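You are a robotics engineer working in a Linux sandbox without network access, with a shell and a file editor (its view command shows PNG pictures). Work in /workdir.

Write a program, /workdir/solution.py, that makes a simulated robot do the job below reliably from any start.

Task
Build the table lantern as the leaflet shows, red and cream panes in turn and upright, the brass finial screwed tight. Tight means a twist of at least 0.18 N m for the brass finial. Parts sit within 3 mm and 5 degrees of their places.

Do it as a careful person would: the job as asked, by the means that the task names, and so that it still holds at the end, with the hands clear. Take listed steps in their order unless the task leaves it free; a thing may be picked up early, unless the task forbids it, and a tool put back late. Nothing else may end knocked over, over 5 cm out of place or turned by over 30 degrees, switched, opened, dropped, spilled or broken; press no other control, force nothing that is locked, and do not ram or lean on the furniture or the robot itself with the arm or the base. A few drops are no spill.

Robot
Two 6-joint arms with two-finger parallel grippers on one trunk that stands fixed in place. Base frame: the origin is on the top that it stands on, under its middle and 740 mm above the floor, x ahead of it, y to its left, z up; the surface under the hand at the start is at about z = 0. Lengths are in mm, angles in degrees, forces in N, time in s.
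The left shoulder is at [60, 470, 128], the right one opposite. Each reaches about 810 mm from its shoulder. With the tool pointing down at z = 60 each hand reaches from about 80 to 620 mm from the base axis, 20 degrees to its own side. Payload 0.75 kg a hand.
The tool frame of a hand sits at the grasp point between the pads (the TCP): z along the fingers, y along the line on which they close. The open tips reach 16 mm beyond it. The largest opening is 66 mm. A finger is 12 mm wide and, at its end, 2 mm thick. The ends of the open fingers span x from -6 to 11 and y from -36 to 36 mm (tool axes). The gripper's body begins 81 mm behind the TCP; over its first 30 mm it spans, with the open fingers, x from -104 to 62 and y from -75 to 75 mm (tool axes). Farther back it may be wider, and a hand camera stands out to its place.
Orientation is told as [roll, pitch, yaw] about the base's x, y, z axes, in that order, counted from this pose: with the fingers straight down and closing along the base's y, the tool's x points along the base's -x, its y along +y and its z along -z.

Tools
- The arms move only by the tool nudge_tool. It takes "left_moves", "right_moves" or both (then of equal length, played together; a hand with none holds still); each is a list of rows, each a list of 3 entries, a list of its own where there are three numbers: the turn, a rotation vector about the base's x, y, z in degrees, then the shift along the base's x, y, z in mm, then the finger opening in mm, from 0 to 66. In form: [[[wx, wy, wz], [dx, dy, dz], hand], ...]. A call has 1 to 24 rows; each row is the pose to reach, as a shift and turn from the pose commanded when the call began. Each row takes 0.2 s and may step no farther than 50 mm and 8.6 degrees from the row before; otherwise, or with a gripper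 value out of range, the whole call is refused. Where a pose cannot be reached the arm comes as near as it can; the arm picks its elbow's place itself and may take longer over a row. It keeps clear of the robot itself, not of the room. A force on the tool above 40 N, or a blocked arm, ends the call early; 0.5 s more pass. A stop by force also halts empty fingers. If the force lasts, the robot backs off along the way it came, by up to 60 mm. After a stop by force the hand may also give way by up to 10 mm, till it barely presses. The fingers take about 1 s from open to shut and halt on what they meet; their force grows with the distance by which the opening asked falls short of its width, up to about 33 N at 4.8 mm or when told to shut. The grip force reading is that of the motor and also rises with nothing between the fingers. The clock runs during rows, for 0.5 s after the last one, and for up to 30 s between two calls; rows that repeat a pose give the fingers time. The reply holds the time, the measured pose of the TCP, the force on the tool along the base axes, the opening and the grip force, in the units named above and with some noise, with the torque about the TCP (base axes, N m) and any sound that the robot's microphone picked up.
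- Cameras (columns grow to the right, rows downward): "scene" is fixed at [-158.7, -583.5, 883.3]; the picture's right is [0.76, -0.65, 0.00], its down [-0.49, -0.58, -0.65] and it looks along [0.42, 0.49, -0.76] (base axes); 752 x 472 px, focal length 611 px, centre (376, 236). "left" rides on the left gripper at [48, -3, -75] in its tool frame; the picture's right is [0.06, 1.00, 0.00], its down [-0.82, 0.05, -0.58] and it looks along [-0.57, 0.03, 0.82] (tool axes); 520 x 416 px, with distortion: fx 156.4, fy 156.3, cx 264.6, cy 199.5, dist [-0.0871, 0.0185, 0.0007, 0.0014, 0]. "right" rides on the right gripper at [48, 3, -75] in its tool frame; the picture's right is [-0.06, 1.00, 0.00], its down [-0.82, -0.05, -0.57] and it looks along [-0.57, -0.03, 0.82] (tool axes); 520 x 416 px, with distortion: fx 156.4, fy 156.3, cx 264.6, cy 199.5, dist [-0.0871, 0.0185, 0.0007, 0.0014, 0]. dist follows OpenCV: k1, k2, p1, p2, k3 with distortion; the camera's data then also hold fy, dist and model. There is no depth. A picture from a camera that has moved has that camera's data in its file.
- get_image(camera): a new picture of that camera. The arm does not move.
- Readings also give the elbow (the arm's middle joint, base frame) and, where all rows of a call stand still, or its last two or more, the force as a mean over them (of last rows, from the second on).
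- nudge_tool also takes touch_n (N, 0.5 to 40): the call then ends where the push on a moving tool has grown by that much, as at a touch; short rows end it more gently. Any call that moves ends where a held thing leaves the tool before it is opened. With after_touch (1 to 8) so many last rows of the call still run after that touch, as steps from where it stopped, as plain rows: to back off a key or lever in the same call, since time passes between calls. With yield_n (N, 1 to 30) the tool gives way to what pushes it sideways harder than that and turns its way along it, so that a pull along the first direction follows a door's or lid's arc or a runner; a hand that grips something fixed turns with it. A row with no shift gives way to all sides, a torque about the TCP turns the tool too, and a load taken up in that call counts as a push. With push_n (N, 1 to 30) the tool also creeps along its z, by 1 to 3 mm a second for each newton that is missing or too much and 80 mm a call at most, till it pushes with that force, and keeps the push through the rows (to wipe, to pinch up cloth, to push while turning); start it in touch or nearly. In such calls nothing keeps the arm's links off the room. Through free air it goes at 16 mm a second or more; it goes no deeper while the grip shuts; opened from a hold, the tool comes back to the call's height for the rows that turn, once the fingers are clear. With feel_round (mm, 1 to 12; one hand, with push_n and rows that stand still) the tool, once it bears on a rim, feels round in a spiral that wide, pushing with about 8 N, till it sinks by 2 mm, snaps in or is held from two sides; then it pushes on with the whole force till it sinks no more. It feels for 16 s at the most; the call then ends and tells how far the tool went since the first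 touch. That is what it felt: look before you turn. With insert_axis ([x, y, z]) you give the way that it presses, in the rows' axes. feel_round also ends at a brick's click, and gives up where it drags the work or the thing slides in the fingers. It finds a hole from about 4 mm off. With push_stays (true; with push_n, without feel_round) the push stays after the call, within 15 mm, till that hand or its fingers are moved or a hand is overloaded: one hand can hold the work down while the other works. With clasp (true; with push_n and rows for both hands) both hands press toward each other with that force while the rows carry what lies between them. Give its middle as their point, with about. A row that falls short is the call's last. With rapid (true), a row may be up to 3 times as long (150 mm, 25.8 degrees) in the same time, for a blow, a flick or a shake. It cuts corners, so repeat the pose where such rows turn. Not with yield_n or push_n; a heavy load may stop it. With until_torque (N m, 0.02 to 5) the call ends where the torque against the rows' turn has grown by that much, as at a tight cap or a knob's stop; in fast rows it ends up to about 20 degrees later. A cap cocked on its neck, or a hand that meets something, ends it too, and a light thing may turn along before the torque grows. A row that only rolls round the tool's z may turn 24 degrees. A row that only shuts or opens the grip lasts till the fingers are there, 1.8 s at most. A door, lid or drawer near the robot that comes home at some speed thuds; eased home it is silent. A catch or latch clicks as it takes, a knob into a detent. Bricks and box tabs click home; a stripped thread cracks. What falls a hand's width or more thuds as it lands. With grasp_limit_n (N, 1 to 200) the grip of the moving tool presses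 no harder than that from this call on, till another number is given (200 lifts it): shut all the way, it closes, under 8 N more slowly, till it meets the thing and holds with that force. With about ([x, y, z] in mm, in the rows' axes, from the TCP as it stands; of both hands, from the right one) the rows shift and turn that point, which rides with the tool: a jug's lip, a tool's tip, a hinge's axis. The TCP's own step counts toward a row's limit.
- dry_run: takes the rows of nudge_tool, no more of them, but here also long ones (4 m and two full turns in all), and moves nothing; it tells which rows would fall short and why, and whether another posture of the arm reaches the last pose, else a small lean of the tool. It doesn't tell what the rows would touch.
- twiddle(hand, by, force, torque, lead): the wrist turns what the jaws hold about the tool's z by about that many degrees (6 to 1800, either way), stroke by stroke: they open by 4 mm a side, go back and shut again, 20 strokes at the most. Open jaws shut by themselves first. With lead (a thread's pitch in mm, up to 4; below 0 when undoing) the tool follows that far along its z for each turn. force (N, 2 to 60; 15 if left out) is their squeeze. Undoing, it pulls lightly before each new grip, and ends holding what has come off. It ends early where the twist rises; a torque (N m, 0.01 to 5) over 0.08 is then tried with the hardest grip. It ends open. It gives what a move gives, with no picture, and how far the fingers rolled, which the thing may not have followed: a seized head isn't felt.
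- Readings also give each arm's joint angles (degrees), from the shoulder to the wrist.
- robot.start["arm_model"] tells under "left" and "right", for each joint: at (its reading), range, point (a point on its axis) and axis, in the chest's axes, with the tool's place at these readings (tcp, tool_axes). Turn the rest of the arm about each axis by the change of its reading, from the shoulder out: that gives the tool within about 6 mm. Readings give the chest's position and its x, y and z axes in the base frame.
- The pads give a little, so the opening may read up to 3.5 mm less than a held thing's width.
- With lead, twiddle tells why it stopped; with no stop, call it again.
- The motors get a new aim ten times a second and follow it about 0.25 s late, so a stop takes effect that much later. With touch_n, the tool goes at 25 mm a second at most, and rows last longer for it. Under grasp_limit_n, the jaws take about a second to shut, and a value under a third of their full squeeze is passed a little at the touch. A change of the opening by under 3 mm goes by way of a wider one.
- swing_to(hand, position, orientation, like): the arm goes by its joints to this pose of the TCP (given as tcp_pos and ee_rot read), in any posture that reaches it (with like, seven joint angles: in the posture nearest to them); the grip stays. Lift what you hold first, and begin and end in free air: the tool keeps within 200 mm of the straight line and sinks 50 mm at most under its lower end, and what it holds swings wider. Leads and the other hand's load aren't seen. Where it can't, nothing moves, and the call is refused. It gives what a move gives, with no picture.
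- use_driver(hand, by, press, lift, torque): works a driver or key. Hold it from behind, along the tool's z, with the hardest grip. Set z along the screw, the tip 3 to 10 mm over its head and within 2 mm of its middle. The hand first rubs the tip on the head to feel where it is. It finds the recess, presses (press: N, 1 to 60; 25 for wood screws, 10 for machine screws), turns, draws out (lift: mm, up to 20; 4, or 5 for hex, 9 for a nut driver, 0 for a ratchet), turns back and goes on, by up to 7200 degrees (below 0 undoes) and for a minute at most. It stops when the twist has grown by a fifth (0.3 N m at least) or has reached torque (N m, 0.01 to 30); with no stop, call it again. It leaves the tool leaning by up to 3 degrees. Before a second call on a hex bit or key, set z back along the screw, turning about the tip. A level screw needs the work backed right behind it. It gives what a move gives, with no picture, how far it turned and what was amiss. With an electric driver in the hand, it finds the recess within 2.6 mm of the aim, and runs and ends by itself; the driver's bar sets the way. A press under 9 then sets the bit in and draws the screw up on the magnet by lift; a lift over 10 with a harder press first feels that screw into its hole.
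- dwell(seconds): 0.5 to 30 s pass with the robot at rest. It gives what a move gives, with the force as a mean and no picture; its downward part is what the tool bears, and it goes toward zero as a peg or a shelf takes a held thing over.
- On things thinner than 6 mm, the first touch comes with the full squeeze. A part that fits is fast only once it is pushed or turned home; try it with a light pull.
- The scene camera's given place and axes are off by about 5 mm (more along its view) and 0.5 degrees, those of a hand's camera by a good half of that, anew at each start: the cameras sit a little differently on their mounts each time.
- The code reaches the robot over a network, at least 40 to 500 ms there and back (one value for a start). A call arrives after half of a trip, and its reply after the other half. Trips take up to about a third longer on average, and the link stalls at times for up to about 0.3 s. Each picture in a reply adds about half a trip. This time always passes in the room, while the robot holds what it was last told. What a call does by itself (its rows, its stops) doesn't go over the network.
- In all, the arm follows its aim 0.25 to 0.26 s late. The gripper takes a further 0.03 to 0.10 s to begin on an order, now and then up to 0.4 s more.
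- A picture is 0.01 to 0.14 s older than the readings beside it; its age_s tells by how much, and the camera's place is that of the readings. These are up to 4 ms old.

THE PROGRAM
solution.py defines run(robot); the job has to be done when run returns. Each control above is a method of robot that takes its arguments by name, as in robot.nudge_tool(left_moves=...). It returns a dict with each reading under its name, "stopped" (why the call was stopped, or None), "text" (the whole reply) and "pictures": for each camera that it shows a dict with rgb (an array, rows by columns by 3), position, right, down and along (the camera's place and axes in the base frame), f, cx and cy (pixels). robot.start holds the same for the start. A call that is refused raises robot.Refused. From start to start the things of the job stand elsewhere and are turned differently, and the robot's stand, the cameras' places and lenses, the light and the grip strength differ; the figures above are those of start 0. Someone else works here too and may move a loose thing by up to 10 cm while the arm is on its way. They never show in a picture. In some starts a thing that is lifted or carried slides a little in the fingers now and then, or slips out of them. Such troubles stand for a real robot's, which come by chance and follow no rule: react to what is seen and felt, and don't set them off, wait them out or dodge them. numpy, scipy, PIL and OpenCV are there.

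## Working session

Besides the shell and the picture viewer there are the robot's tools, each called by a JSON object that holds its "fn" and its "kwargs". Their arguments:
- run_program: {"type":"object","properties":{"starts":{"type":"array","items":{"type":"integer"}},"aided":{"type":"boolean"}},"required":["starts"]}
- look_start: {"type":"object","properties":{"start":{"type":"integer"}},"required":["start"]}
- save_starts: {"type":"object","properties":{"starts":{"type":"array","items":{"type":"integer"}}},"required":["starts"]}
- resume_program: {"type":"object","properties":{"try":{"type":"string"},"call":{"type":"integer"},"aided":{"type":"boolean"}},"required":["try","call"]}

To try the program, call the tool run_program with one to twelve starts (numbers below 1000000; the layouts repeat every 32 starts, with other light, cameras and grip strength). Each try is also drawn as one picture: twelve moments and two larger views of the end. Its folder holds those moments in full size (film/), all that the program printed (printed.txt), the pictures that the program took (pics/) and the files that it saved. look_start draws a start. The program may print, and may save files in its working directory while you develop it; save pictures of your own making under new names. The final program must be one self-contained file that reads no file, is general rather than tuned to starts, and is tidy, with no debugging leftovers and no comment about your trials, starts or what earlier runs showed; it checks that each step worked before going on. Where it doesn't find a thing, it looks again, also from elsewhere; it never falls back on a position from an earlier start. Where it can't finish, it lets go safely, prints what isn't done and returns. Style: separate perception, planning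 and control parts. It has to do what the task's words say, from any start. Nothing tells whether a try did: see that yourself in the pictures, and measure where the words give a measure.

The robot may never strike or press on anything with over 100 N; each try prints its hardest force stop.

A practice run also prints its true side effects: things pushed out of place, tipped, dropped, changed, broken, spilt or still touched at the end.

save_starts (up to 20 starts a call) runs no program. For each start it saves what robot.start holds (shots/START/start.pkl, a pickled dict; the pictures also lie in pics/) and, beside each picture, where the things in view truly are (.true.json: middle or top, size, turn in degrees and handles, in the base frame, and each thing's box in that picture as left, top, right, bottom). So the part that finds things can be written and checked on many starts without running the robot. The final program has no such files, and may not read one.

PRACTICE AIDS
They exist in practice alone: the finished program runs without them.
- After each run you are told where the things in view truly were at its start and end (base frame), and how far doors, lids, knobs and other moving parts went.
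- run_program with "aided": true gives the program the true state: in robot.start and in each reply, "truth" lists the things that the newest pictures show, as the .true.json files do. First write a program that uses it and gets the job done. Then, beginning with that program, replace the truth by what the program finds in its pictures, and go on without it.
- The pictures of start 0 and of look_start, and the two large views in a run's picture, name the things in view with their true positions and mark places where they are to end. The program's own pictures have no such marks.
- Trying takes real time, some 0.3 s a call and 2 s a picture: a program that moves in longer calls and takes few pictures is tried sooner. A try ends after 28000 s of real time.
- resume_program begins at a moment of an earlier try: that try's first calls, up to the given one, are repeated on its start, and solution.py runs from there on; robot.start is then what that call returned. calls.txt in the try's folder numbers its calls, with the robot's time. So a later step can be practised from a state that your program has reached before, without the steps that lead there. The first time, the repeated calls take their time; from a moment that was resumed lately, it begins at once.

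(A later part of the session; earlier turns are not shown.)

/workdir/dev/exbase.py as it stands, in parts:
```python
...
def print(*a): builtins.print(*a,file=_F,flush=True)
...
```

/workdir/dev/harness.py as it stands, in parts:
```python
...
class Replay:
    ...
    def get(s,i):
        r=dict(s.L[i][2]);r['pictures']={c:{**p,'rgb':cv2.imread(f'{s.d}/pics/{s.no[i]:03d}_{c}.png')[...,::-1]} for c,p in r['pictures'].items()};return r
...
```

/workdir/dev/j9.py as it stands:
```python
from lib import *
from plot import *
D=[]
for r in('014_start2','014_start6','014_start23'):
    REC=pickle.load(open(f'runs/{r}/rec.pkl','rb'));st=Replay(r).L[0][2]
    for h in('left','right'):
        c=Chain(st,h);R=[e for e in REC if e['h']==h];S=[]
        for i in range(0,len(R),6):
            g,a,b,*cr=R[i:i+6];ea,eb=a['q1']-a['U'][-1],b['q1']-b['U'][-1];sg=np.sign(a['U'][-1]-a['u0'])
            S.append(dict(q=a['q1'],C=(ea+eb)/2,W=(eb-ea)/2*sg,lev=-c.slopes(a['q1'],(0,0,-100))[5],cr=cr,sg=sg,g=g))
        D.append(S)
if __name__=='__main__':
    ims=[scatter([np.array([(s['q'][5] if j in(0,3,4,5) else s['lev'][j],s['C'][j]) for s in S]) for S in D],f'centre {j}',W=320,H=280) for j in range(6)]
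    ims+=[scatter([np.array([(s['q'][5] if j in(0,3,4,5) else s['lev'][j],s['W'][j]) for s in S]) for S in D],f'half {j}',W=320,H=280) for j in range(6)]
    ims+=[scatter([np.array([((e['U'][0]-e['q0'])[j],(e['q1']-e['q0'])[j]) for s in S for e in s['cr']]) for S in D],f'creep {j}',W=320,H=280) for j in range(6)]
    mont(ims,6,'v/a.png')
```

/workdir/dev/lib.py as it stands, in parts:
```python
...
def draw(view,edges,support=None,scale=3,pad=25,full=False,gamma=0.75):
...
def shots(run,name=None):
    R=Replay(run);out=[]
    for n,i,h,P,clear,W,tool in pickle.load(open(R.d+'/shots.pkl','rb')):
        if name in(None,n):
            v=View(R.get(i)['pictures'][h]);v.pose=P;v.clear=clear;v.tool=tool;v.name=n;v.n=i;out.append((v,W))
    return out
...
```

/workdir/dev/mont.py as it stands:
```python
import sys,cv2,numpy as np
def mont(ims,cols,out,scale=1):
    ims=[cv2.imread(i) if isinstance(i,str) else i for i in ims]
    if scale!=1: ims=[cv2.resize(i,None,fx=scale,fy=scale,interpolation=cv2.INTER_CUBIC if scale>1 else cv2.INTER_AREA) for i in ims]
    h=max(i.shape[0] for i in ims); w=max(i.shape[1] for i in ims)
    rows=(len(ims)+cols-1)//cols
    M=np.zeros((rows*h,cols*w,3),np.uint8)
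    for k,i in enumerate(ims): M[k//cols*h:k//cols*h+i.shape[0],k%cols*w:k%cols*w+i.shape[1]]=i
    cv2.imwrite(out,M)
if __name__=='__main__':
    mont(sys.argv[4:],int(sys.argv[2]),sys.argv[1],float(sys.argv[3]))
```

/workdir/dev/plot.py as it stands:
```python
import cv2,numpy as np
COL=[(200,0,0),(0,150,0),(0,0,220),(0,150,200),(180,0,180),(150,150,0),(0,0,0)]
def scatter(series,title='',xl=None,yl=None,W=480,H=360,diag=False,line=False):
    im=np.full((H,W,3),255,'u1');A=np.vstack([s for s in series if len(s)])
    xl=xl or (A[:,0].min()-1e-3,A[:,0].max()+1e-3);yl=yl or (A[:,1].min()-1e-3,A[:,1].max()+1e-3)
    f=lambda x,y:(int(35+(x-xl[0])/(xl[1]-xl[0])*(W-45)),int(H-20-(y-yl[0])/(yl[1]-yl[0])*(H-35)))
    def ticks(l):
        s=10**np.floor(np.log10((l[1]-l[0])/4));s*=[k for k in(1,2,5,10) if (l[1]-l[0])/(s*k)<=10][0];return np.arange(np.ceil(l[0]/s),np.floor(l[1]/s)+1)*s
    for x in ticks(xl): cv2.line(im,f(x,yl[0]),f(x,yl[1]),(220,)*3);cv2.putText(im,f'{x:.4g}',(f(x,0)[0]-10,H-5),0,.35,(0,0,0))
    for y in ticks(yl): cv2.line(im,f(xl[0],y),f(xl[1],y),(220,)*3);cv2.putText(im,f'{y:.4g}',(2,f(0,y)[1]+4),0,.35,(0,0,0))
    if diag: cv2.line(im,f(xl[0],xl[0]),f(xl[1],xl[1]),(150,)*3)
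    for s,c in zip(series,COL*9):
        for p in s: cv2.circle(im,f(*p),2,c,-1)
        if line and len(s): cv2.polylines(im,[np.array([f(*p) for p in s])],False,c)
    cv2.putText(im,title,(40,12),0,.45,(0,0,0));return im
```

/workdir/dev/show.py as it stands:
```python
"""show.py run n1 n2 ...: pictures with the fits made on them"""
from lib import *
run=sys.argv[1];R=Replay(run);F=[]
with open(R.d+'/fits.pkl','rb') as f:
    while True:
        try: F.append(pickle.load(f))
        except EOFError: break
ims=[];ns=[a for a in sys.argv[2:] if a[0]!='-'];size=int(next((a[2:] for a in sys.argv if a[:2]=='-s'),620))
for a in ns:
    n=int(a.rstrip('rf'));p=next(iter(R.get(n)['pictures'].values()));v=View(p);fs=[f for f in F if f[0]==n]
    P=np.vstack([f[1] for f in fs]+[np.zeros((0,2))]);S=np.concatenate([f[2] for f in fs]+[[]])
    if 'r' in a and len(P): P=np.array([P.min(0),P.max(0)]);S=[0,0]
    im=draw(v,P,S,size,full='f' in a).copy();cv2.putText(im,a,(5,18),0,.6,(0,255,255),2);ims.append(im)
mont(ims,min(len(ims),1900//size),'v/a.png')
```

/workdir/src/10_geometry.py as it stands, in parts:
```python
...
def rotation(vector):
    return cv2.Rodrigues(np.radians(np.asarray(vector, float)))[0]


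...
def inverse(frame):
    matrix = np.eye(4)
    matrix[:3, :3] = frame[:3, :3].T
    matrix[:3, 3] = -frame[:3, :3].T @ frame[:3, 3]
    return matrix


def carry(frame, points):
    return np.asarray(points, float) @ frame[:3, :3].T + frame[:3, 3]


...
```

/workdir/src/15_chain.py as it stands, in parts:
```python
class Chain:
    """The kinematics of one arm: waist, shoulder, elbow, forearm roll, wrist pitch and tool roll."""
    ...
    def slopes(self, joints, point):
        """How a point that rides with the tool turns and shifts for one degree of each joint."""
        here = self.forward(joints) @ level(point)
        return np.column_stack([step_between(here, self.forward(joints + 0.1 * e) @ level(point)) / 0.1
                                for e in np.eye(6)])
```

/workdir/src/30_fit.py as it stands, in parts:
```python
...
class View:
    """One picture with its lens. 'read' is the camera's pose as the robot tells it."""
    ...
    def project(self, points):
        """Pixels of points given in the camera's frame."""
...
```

View /workdir/v/a.png

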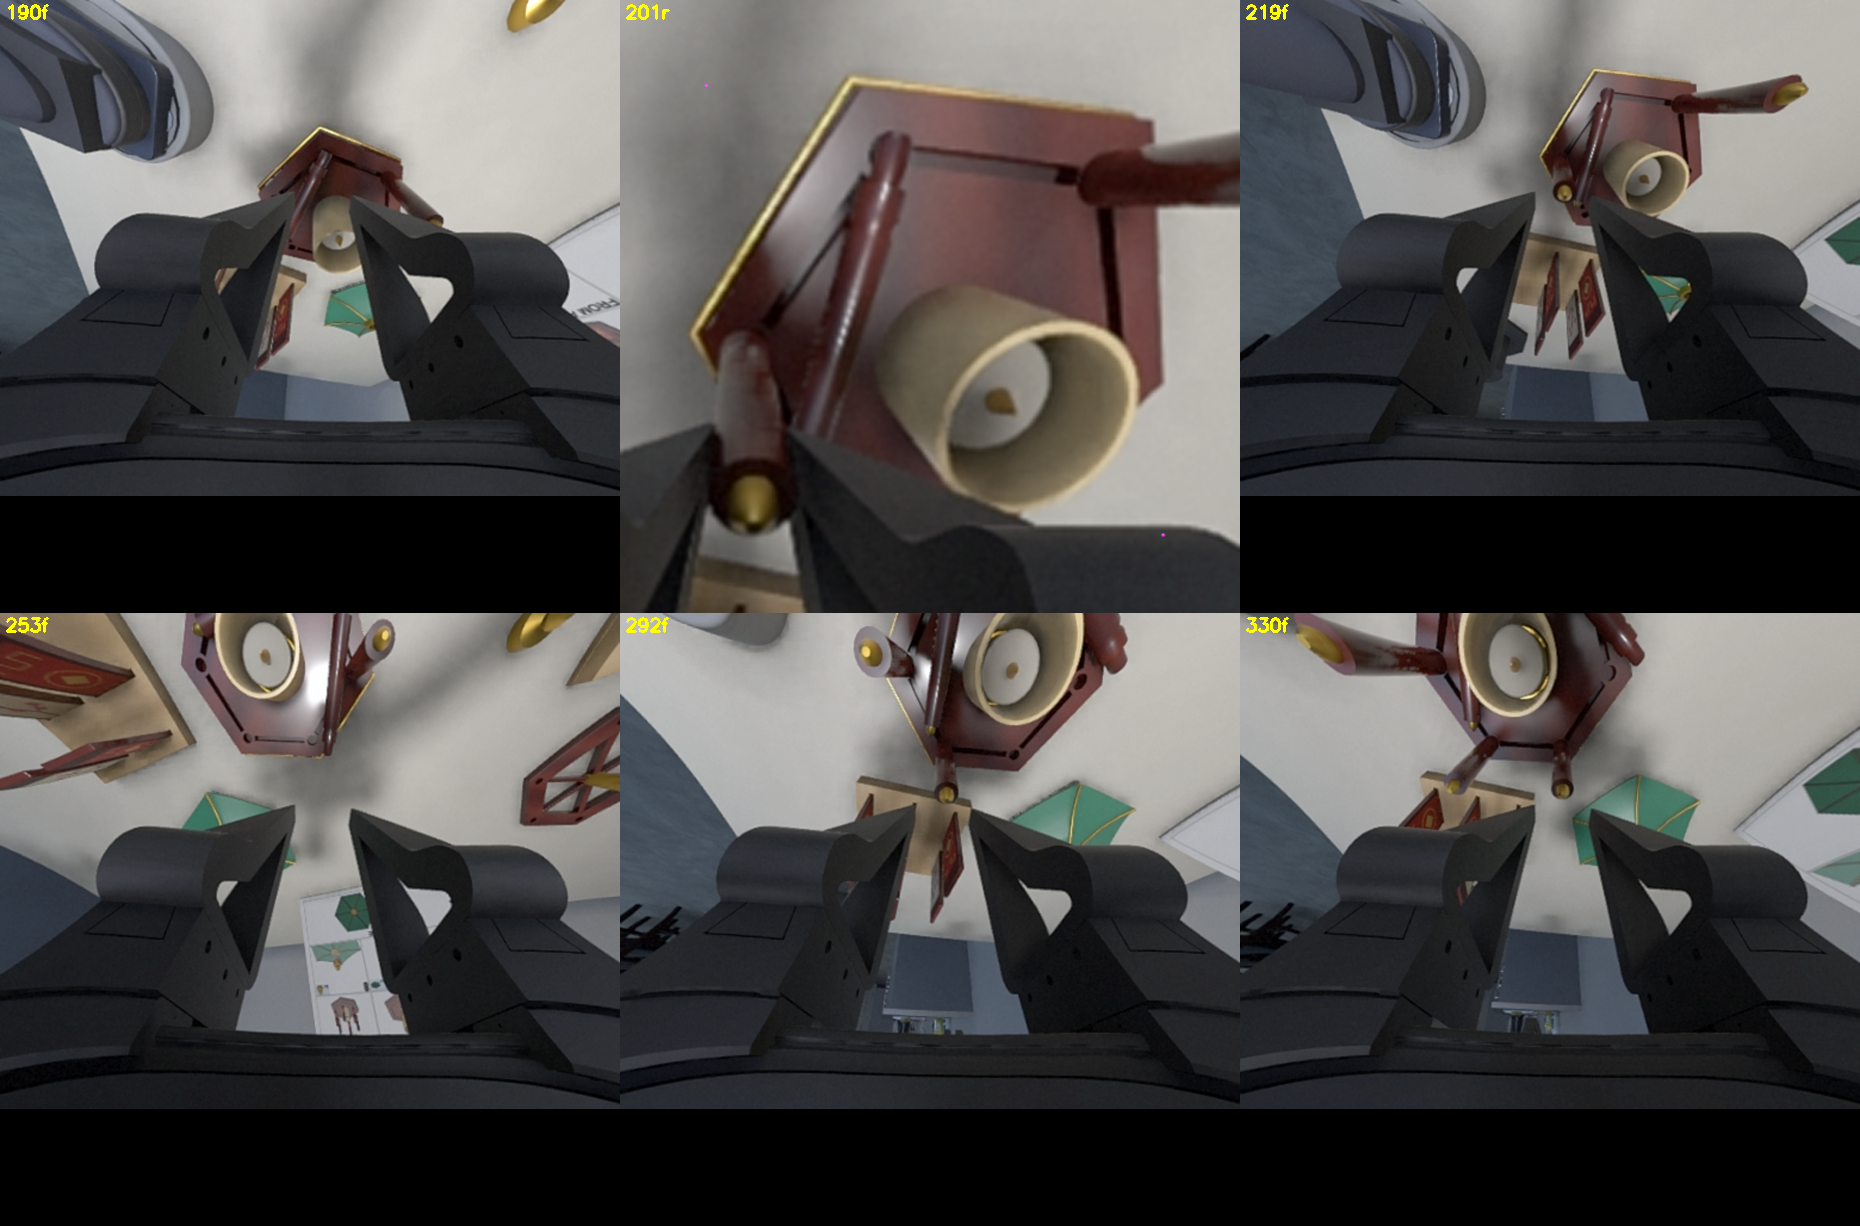

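```bash
cd /workdir && cat dev/geo2.py | head -70; python - <<'E'
import pickle,collections
for r in('009_start0','009_start30','011_start5'):
    S=pickle.load(open(f'/workdir/runs/{r}/shots.pkl','rb'));d=collections.defaultdict(list)
    for s in S:d[s[0]].append(s[1])
    print(r,dict(d))
E
python dev/show.py 012_start16 135 135r 137r 172 174r 203r -s620
```

```text
from lib import *
def post(r=7.5,lo=14,hi=104,rp=4,zp=109,rt=1.7):
    s=Shape().flank((r,lo),(r,hi),10).circle(hi*Z,r,20).circle(lo*Z,r,12).drum(r,lo,hi)
    return s.circle(hi*Z,rp,12,-1).flank((rp,hi),(rp,zp),2).flank((rp,zp),(rt,114),2).circle(114*Z,rt,6).drum(rp,hi,zp+1)
def prack(L=130,B=90,H=20,**k):
    return Shape().outline(rectangle(L,B,H),12).outline(rectangle(L,B,0),12).prism(rectangle(L,B,H),0)
def pane(w=53,t=5,z1=91,b=3,z0=20):
    s=Shape().outline(rectangle(w,t,104),[12,2]).prism(rectangle(w,t,104),0)
    for c in rectangle(w,t,0): s.line(c+20*Z,c+104*Z,10)
    for sd in(1,-1):
        s.line((b-w/2,sd*t/2,z1),(w/2-b,sd*t/2,z1),8)
        for e in(1,-1): s.line((e*(w/2-b),sd*t/2,z0),(e*(w/2-b),sd*t/2,z1),8)
    return s
def crown(R=83,H=8,Ri=58,rh=4.3,rc=7.5,zc=46,rs=3,sw=2.5,Hs=8):
    s=Shape().outline(hexagon(R,H),12,1).prism(hexagon(R,H),0)
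    for k in range(6):
        T=level(yaw=60*k);s.circle(polar(70,60*k,H),rh,10)
        s.line(*carry(T,[(12,-sw,Hs),(Ri-4,-sw,Hs)]),5,1).line(*carry(T,[(Ri-4,sw,Hs),(12,sw,Hs)]),5,1).line(polar(Ri,60*k+60,H),polar(Ri,60*k,H),6)
    return s.flank((rc,H+2),(rc,zc),6).circle(zc*Z,rc,14).drum(rc,H,zc).flank((rs,zc+1),(rs,56),3).circle(H*Z,rc,12)
def roof(R=99,H=3,R2=55,H2=16,R3=15,H3=34,rc=15,ri=8,zc=34,w=1.5):
    s=Shape().outline(hexagon(R,H),14,1).circle(42*Z,rc,20).circle(42*Z,ri,14,1).circle(zc*Z,rc,16).drum(rc,zc,42).flank((rc,zc),(rc,42),2).prism(hexagon(R2-3,H2-2),0).prism(hexagon(30,24),0)
    for k in range(6):
        for e in(w,-w):
            P=carry(level(yaw=60*k),[(R,e,H+1),(R2,e,H2),(R3,e,H3)]);s.line(P[0],P[1],4).line(P[1],P[2],4)
    return s
def candle(r=18,H=38,rf=3.8,zf=44):
    return Shape().circle(H*Z,r,30).circle(0*Z,r,24).flank((r,0),(r,H),8).drum(r,0,H).flank((rf,zf),(.3,56),4,1).flank((2,H+1),(rf,zf),2,1)
def shade(r=26,ri=23):
    return Shape().circle(66*Z,r,36).circle(66*Z,ri,30).circle(0*Z,r,24).flank((r,0),(r,66),10).drum(r,0,66)
def finial(r=13,H=11,rn=5,zn=18,rb=8,zb=26,zc=31,rc=6):
    return Shape().circle(H*Z,r,24).circle(0*Z,r,24).flank((r,0),(r,H),3).drum(r,0,H).flank((r,H),(rn,zn),3).flank((rn,zn+2),(rb,zb),2).flank((rb,zb),(rc,zc),2).flank((rc,zc),(.5,37),3).drum(7,21,30).circle(zb*Z,rb,14)
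def calw(make,items,free=None):
    import inspect
    p={k:v.default for k,v in inspect.signature(make).parameters.items() if v.default is not inspect._empty};free=free or list(p)
    items=[[v,W,id(W) if 0 else tuple(W[:2,3])] for v,W in items];Ws={}
    for key in {i[2] for i in items}:
        fs=[(seek(v,make(**p),[inverse(v.pose)@W],[.1,.1,2,5,5,.3],10),v) for v,W,k in items if k==key];W0=[i[1] for i in items if i[2]==key][0]
        d=np.median([step_between(W0,v.pose@f.bodies[0][1]) for f,v in fs if f],0);Ws[key]=nudged(W0,d*(0,0,1,1,1,0))
    sp=np.array([.15,.15,.3,.6,.6,.5])
    for rc in(5,4,3,3,2,2,1.5):
        H=np.eye(len(free))*.3;g=np.zeros(len(free));sh=make(**p);alt=[make(**{**p,k:p[k]+.02}) for k in free];D={};F=[]
        for v,_,key in items:
            T=inverse(v.pose)@Ws[key];f=Fit(v,lambda x:[(sh,T@pose(x[3:],x[:3]))],sp,reaches=(rc,rc));T=f.bodies[0][1];e=f.edges
            if len(e)<8: continue
            D.setdefault(key,[]).append(f.x);F.append((v,f));gap,cl=e.search(rc);eye=inverse(T)[:3,3]
            if any(len(a.samples(eye))!=len(e.kept) for a in alt): continue
            A=np.column_stack([((v.project(carry(T,a.samples(eye)[e.kept,:3]))-e.pixels)*e.normals).sum(1)/.02 for a in alt])
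            B=np.column_stack([e.moved([(sh,T@pose(x[3:],x[:3]))])/.02 for x in np.eye(6)*.02])
            w=np.sqrt(cl/(1+(gap/(rc/2))**2)**1.5);A=A*w[:,None];B=B*w[:,None];y=gap*w
            K=A.T@B@np.linalg.inv(B.T@B+np.diag(sp**-2));H+=A.T@A-K@B.T@A;g+=A.T@y-K@(B.T@y-f.x/sp**2)
        for k,x in zip(free,np.linalg.solve(H,g)): p[k]+=x
        for k in D: x=np.mean(D[k],0);Ws[k]=Ws[k]@level((x[3],x[4],0),x[2])
    print(make.__name__,{k:(round(float(p[k]),1),round(float(s),1)) for k,s in zip(free,np.sqrt(np.diag(np.linalg.inv(H))))},np.array([f.quality for v,f in F]))
    return F
if __name__=='__main__':
    S=shots('009_start30')+shots('009_start0')+shots('011_start5');of=lambda n:[s for s in S if s[0].name==n];ims=[]
    for m,n,show in[(post,'post',(1,6,9)),(crown,'crown',(1,6,7)),(roof,'roof',(1,4,5)),(candle,'candle',(1,5)),(shade,'shade',(1,4)),(finial,'finial',(1,5)),(pane,'pane',(1,2,5))]:
        F=calw(m,of(n));ims+=[draw(F[i][0],F[i][1].edges,F[i][1].support,310,pad=8)[::-1,::-1] for i in show]
    C=level((188,-204.7,0),-93+0);F=calw(lambda L=146,B=146,H=22:prack(L,B,H),[(v,C) for v,W in of('pane')]);ims+=[draw(F[i][0],F[i][1].edges,F[i][1].support,310,pad=8)[::-1,::-1] for i in(0,5)]
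    C=level((214,357,0),67);F=calw(prack,[(v,C) for v,W in of('post')[:7]]);ims+=[draw(F[i][0],F[i][1].edges,F[i][1].support,310,pad=8)[::-1,::-1] for i in(0,6)]
    mont(ims,6,'v/a.png')
009_start0 {'post': [12, 14, 16, 18, 20, 22, 24], 'crown': [28, 30, 32, 34, 36, 38, 40, 42], 'candle': [46, 48, 50, 52, 54]}
009_start30 {'post': [12, 14, 16, 18, 20, 22, 24], 'crown': [28, 30, 32, 34, 36, 38, 40, 42], 'candle': [46, 48, 50, 52, 54, 56, 58], 'finial': [62, 64, 66, 68, 70, 72, 74], 'shade': [78, 80, 82, 84, 86, 88]}
011_start5 {'post': [19], 'heldpost': [24, 26], 'roof': [39, 41, 43, 45, 47, 49], 'pane': [52, 54, 56, 58, 60, 62, 64], 'heldpane': [70, 72, 74], 'show': [77, 79, 80, 82, 83, 85, 86, 88, 89]}
```

View /workdir/v/a.png

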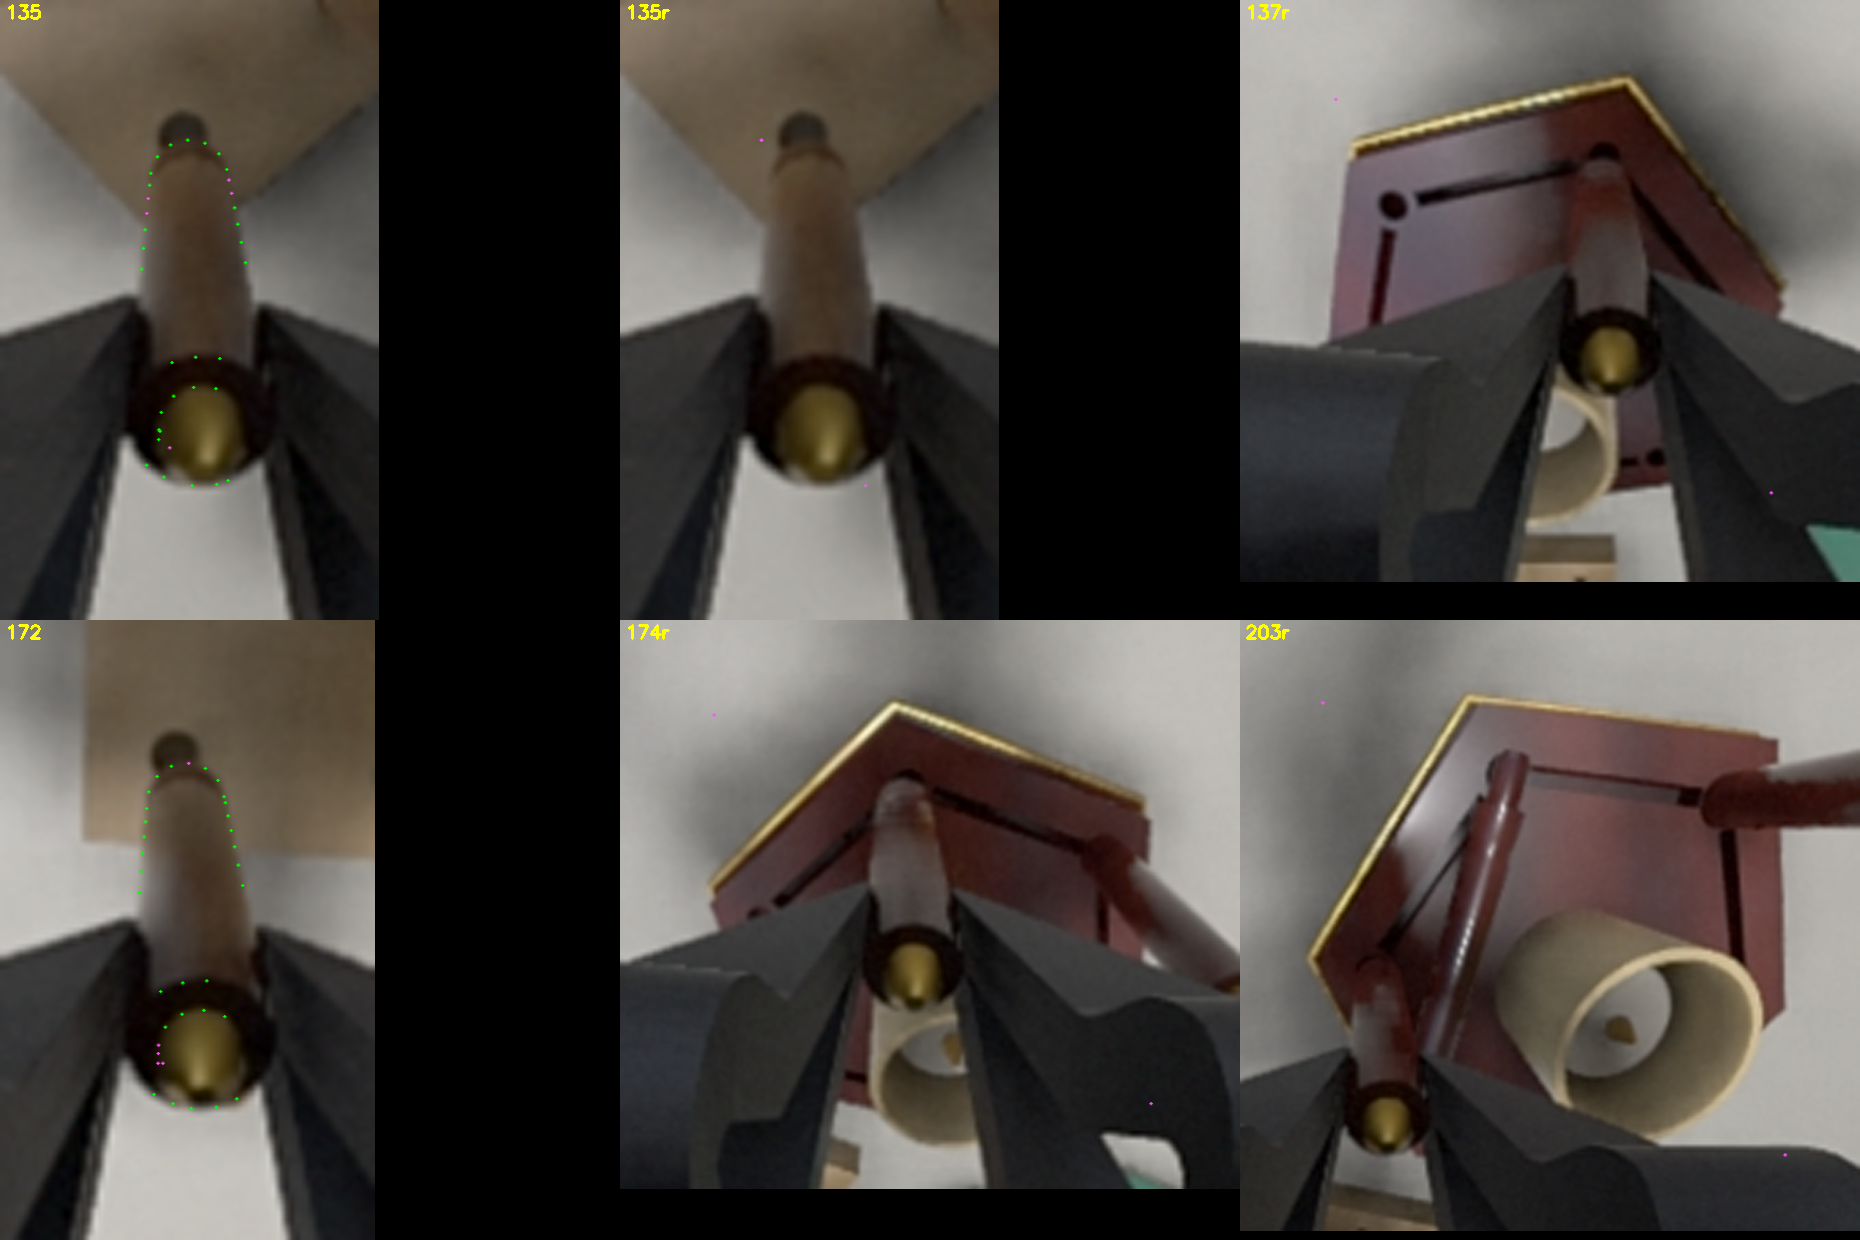

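```bash
cd /workdir && python dev/show.py 011_start5 24f 26f 77f 79f 80f 82f 85f 88f -s470; python - <<'E'
import cv2
a=cv2.imread('/workdir/v/a.png');print(a.shape)
E
```

```text
(1240, 1860, 3)Traceback (most recent call last):
  File "/workdir/dev/show.py", line 4, in <module>
    with open(R.d+'/fits.pkl','rb') as f:
         ~~~~^^^^^^^^^^^^^^^^^^^^^^
FileNotFoundError: [Errno 2] No such file or directory: '/workdir/runs/011_start5/fits.pkl'
```

View /workdir/v/a.png

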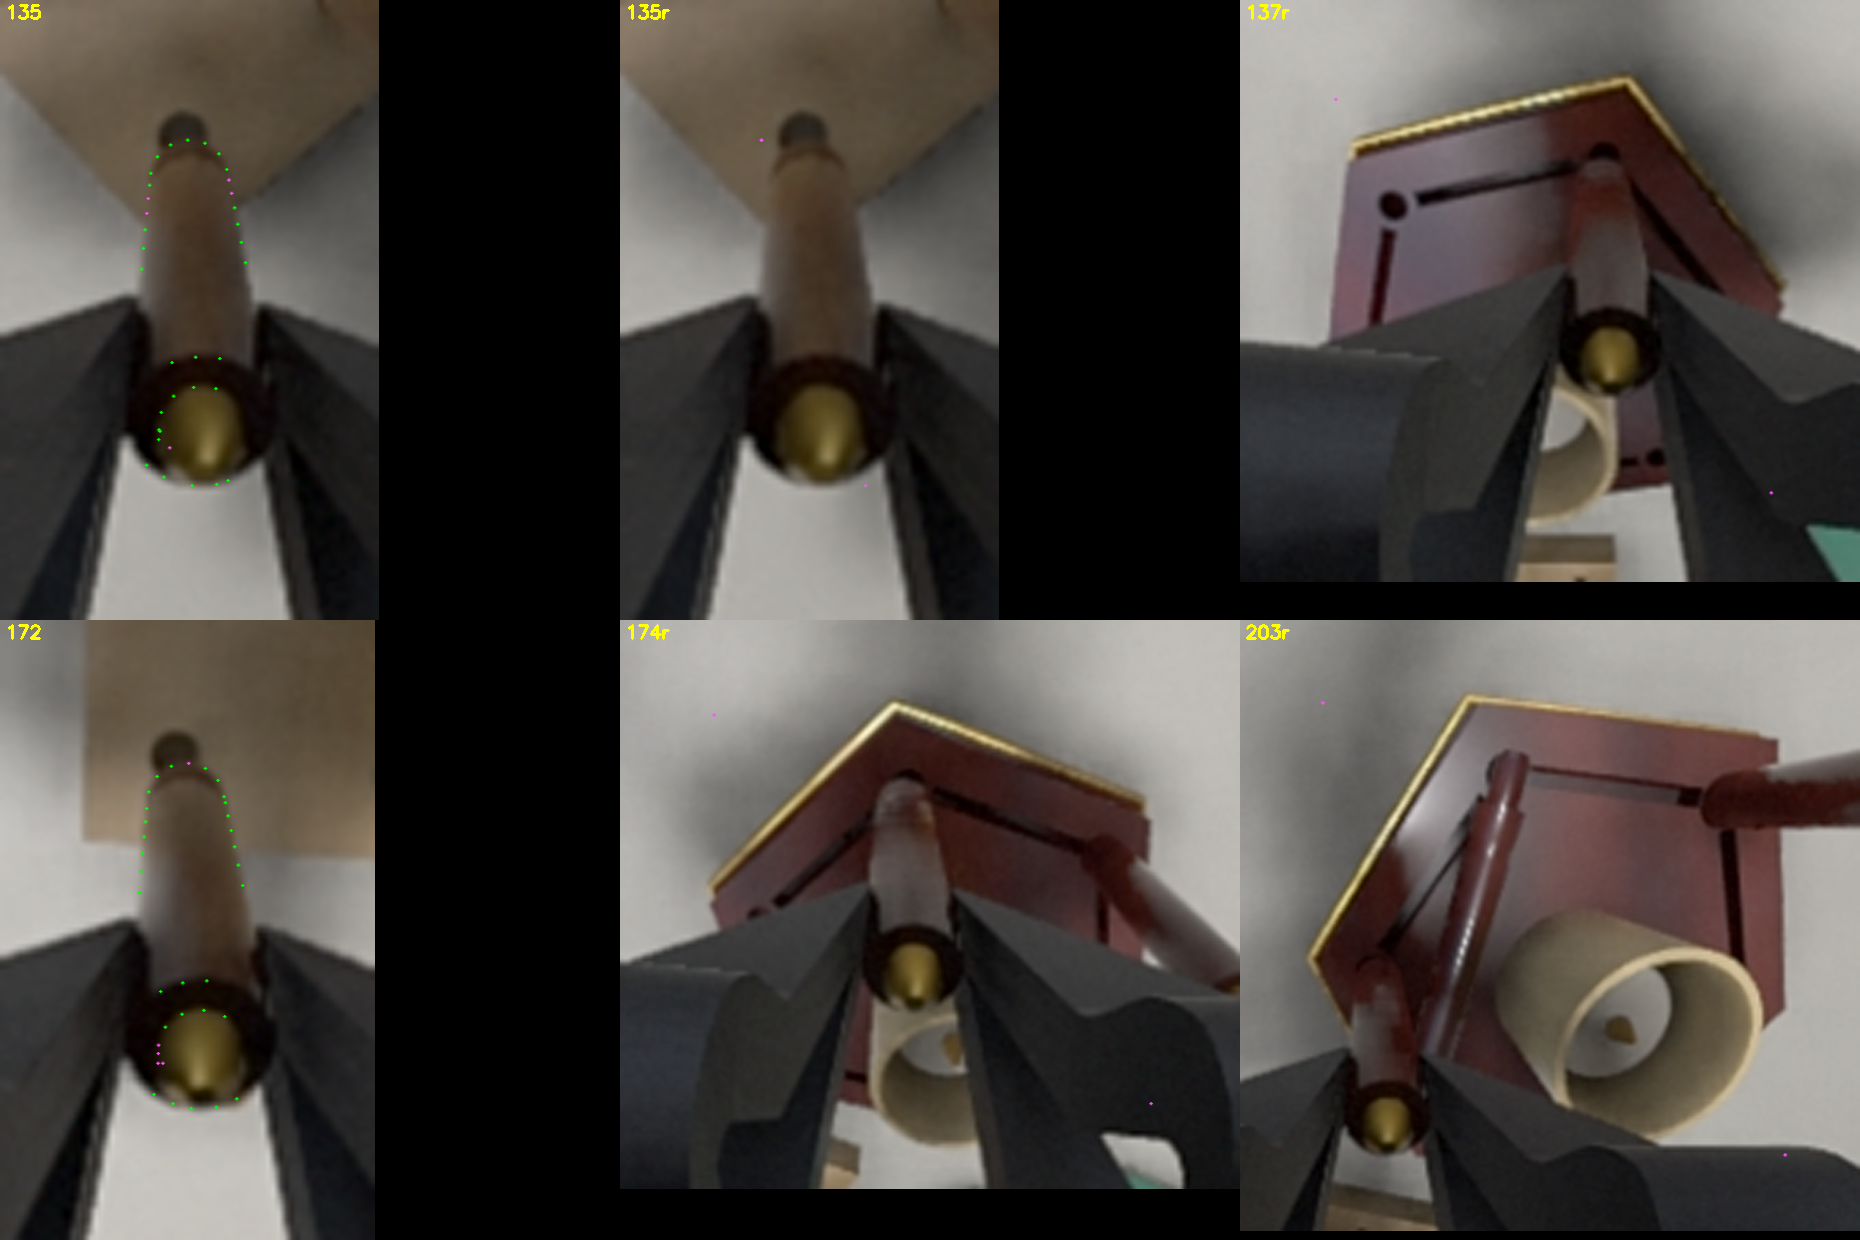

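```bash
cd /workdir && touch runs/011_start5/fits.pkl && echo "if os.path.exists('/workdir/v/a.png'): os.remove('/workdir/v/a.png')" >> dev/lib.py && python dev/show.py 011_start5 24f 26f 77f 79f 80f 82f 85f 88f -s400
```

```text
(no output)
```

View /workdir/v/a.png

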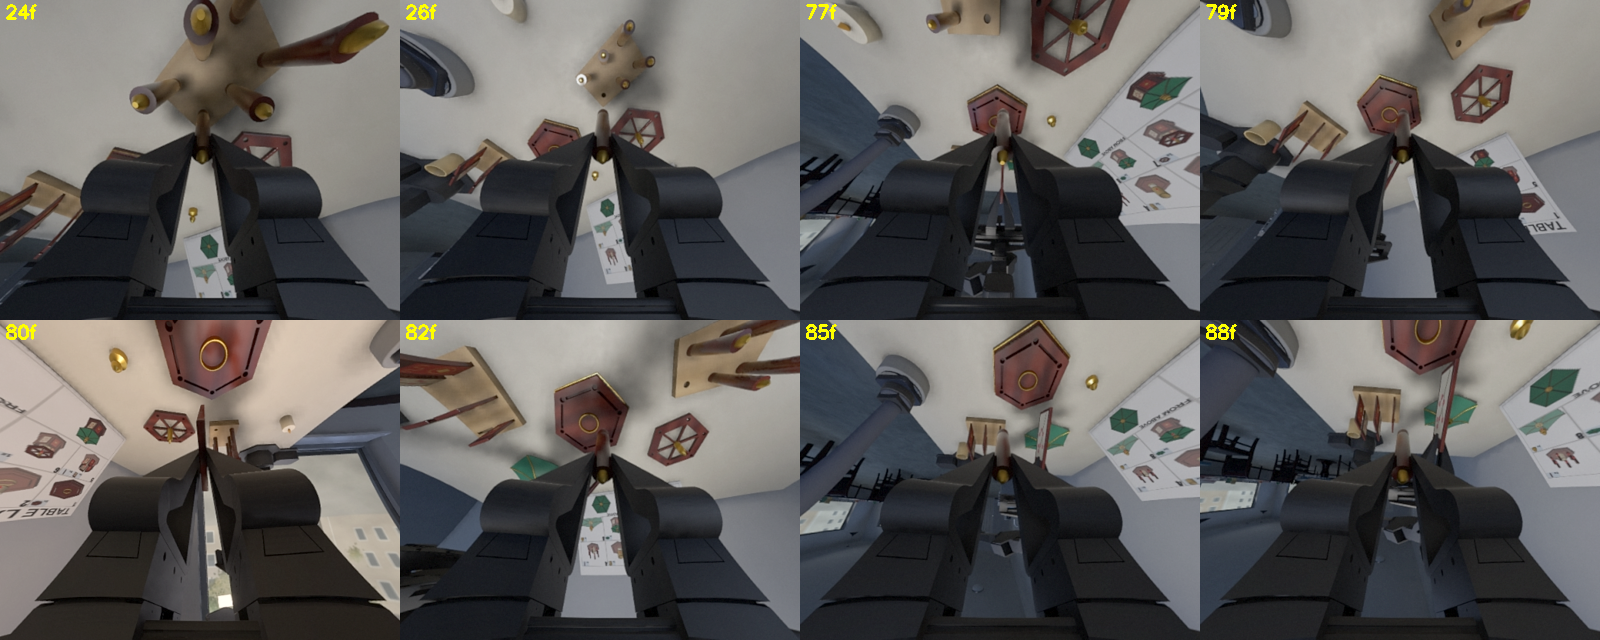

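```bash
cd /workdir && cat > dev/t.py <<'E'
from lib import *
R=Replay('011_start5');ims=[]
def cr(R,n,x0,y0,x1,y1,h=520):
    p=next(iter(R.get(n)['pictures'].values()))['rgb'];im=(255*(p/255)**.7).astype('u1')[y0:y1,x0:x1,::-1];k=h/(y1-y0);return cv2.resize(im,None,fx=k,fy=k,interpolation=cv2.INTER_CUBIC)
for n in(86,89): ims.append(cr(R,n,230,50,360,190))
ims.append(cr(R,26,235,135,290,195))
R=Replay('012_start16');ims.append(cr(R,210,260,80,320,150))
mont(ims,4,'v/a.png')
E
python dev/t.py
```

```text
(no output)
```

View /workdir/v/a.png

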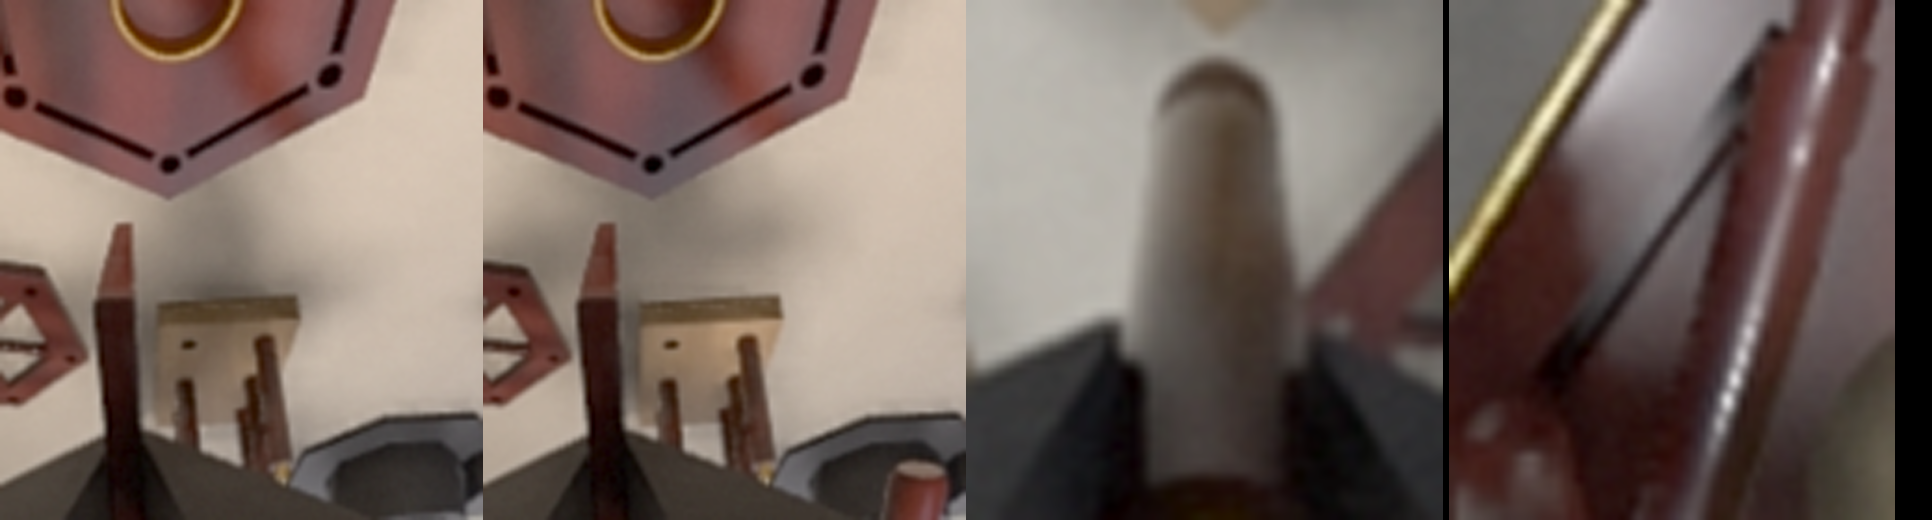

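```bash
cd /workdir && cat >> dev/lib.py <<'E'
def cr(R,n,x0,y0,x1,y1,h=520):
    p=next(iter(R.get(n)['pictures'].values()))['rgb'];im=(255*(p/255)**.7).astype('u1')[y0:y1,x0:x1,::-1];k=h/(y1-y0);return cv2.resize(im,None,fx=k,fy=k,interpolation=cv2.INTER_CUBIC)
E
cat > dev/t.py <<'E'
from lib import *
R=Replay('011_start5');ims=[cr(R,89,320,165,380,225,600)]
R=Replay('012_start16');ims.append(cr(R,210,280,55,340,115,600));ims.append(cr(R,292,330,0,410,80,600))
mont(ims,4,'v/a.png')
E
python dev/t.py
```

```text
(no output)
```

View /workdir/v/a.png

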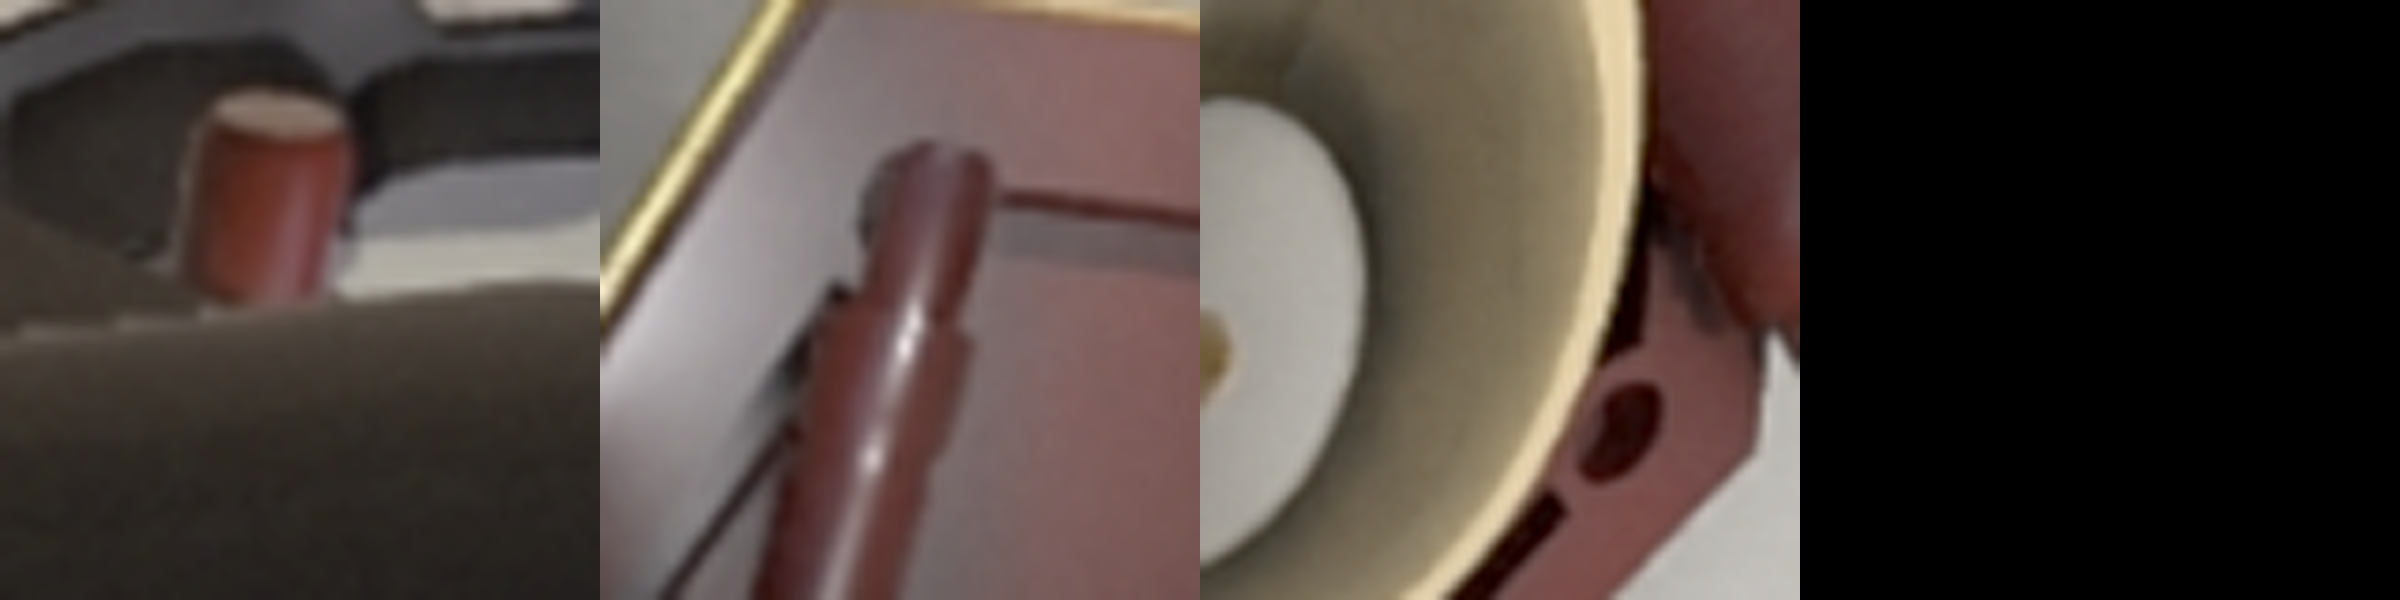

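```bash
cd /workdir && cat > dev/t.py <<'E'
from lib import *
P=np.array([pickle.load(open(f'shots/{s}/start.pkl','rb'))['pictures']['scene']['position'] for s in range(40)]);print(P.mean(0),P.std(0),P.min(0),P.max(0))
S=shots('012_start16','survey');ims=[]
for v,_ in S[1:3]+S[4:6]:
    im=draw(v,v.project(carry(inverse(v.pose),[(0,0,z) for z in range(0,500,25)])),None,470,full=True);ims.append(im)
for s in(0,5,9,13):
    v=View(pickle.load(open(f'shots/{s}/start.pkl','rb'))['pictures']['scene']);v.rgb=v.rgb[:,:500];ims.append(draw(v,v.project(carry(inverse(v.read),[(0,0,z) for z in range(0,500,25)])),None,470,full=True))
mont(ims,4,'v/a.png')
E
python dev/t.py
```

```text
[-184.59 -336.66  973.22] [202.12 617.78 202.  ] [ -788.7 -1521.8   671.5] [ 129.5  867.5 1543. ]
```

View /workdir/v/a.png

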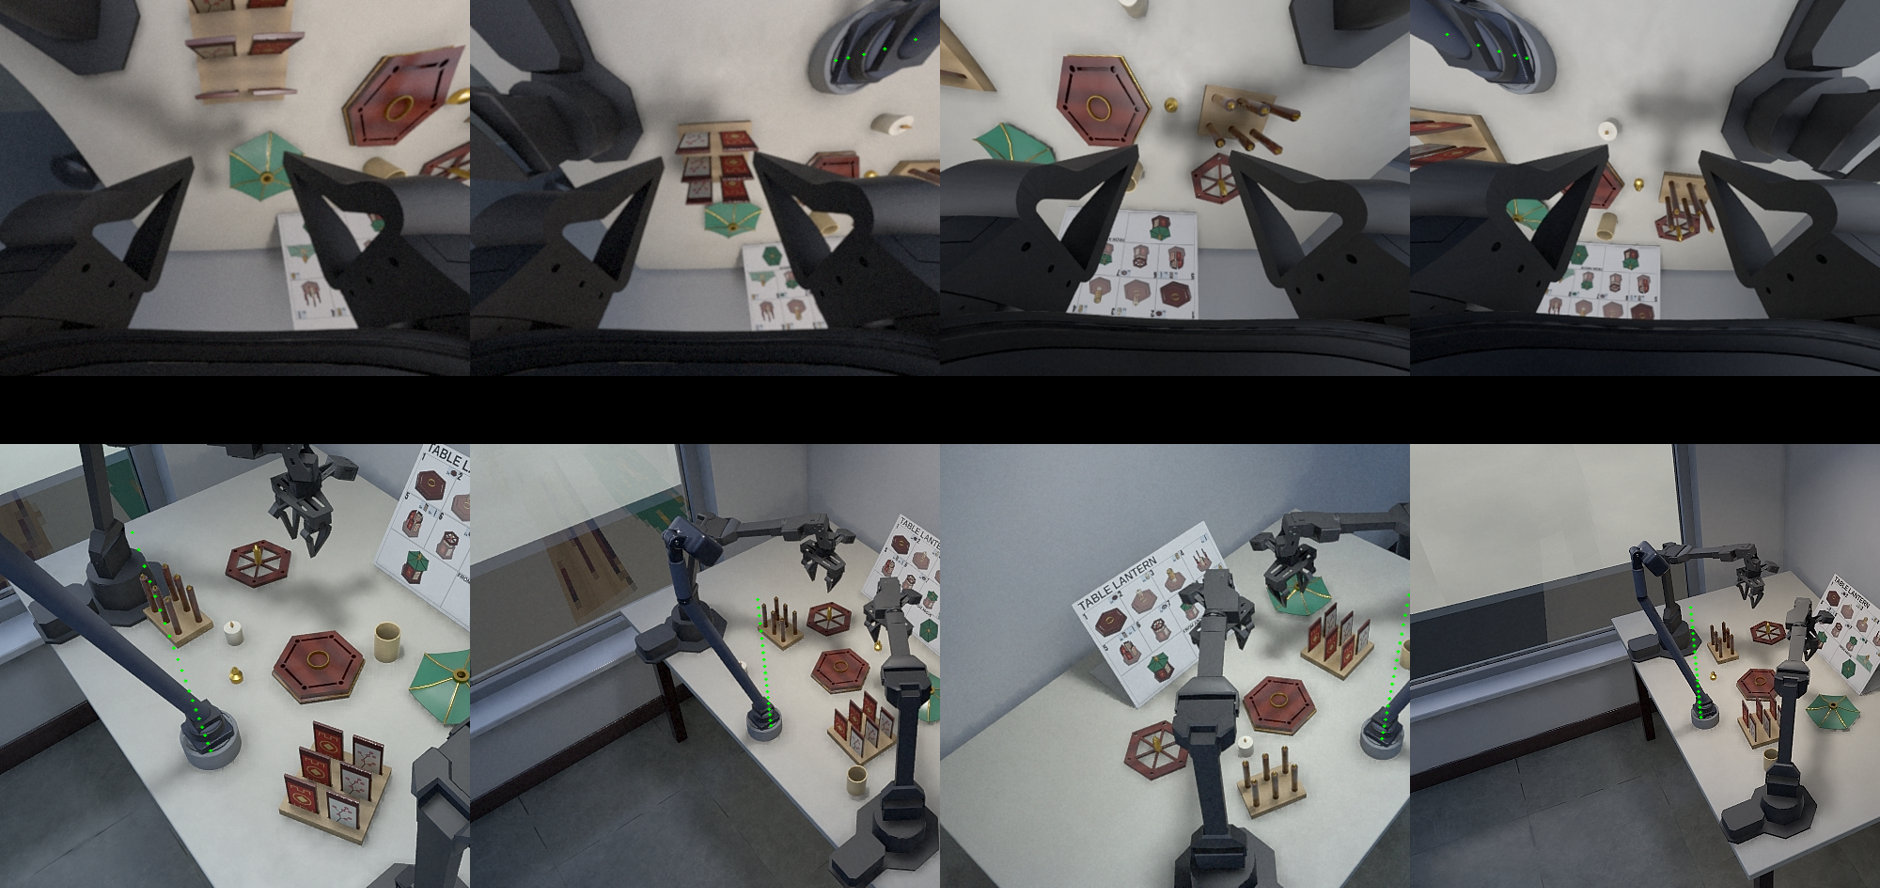

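```bash
cd /workdir && cat > dev/t.py <<'E'
from j9 import *
c=Chain(Replay('014_start2').L[0][2],'left');A=[s for S in D for s in S];ims=[];P={}
for k in range(3):
    X=[];Yv=[]
    for s in A:
        e=s['cr'][k];C=np.array([0,.19*s['lev'][1]-.21,.38,0,0,0]);d=e['U'][0]-e['q0']+C;J=rotation(e['q0'][0]*Z)@c.slopes(e['q0'],(0,0,100))[3:]
        g=np.array([.37,.04,.23,.43,.45,0]);X.append(J@(g*d));Yv.append(J@(e['q1']-e['q0']))
    X=np.array(X);Yv=np.array(Yv);print(k,X.std(0),(Yv-X).std(0),np.median(abs(Yv-X),0)/.675);P[k]=(X,Yv)
for a in range(3): ims.append(scatter([np.c_[P[k][0][:,a],P[k][1][:,a]] for k in range(3)],'rtz'[a],diag=True))
mont(ims,3,'v/a.png')
E
python dev/t.py
```

```text
0 [0.17 0.13 0.14] [0.32 0.35 0.31] [0.33 0.23 0.26]
1 [0.68 0.49 0.28] [0.52 0.4  0.61] [0.47 0.28 0.33]
2 [0.69 0.46 0.31] [0.48 0.43 0.42] [0.52 0.52 0.44]
```

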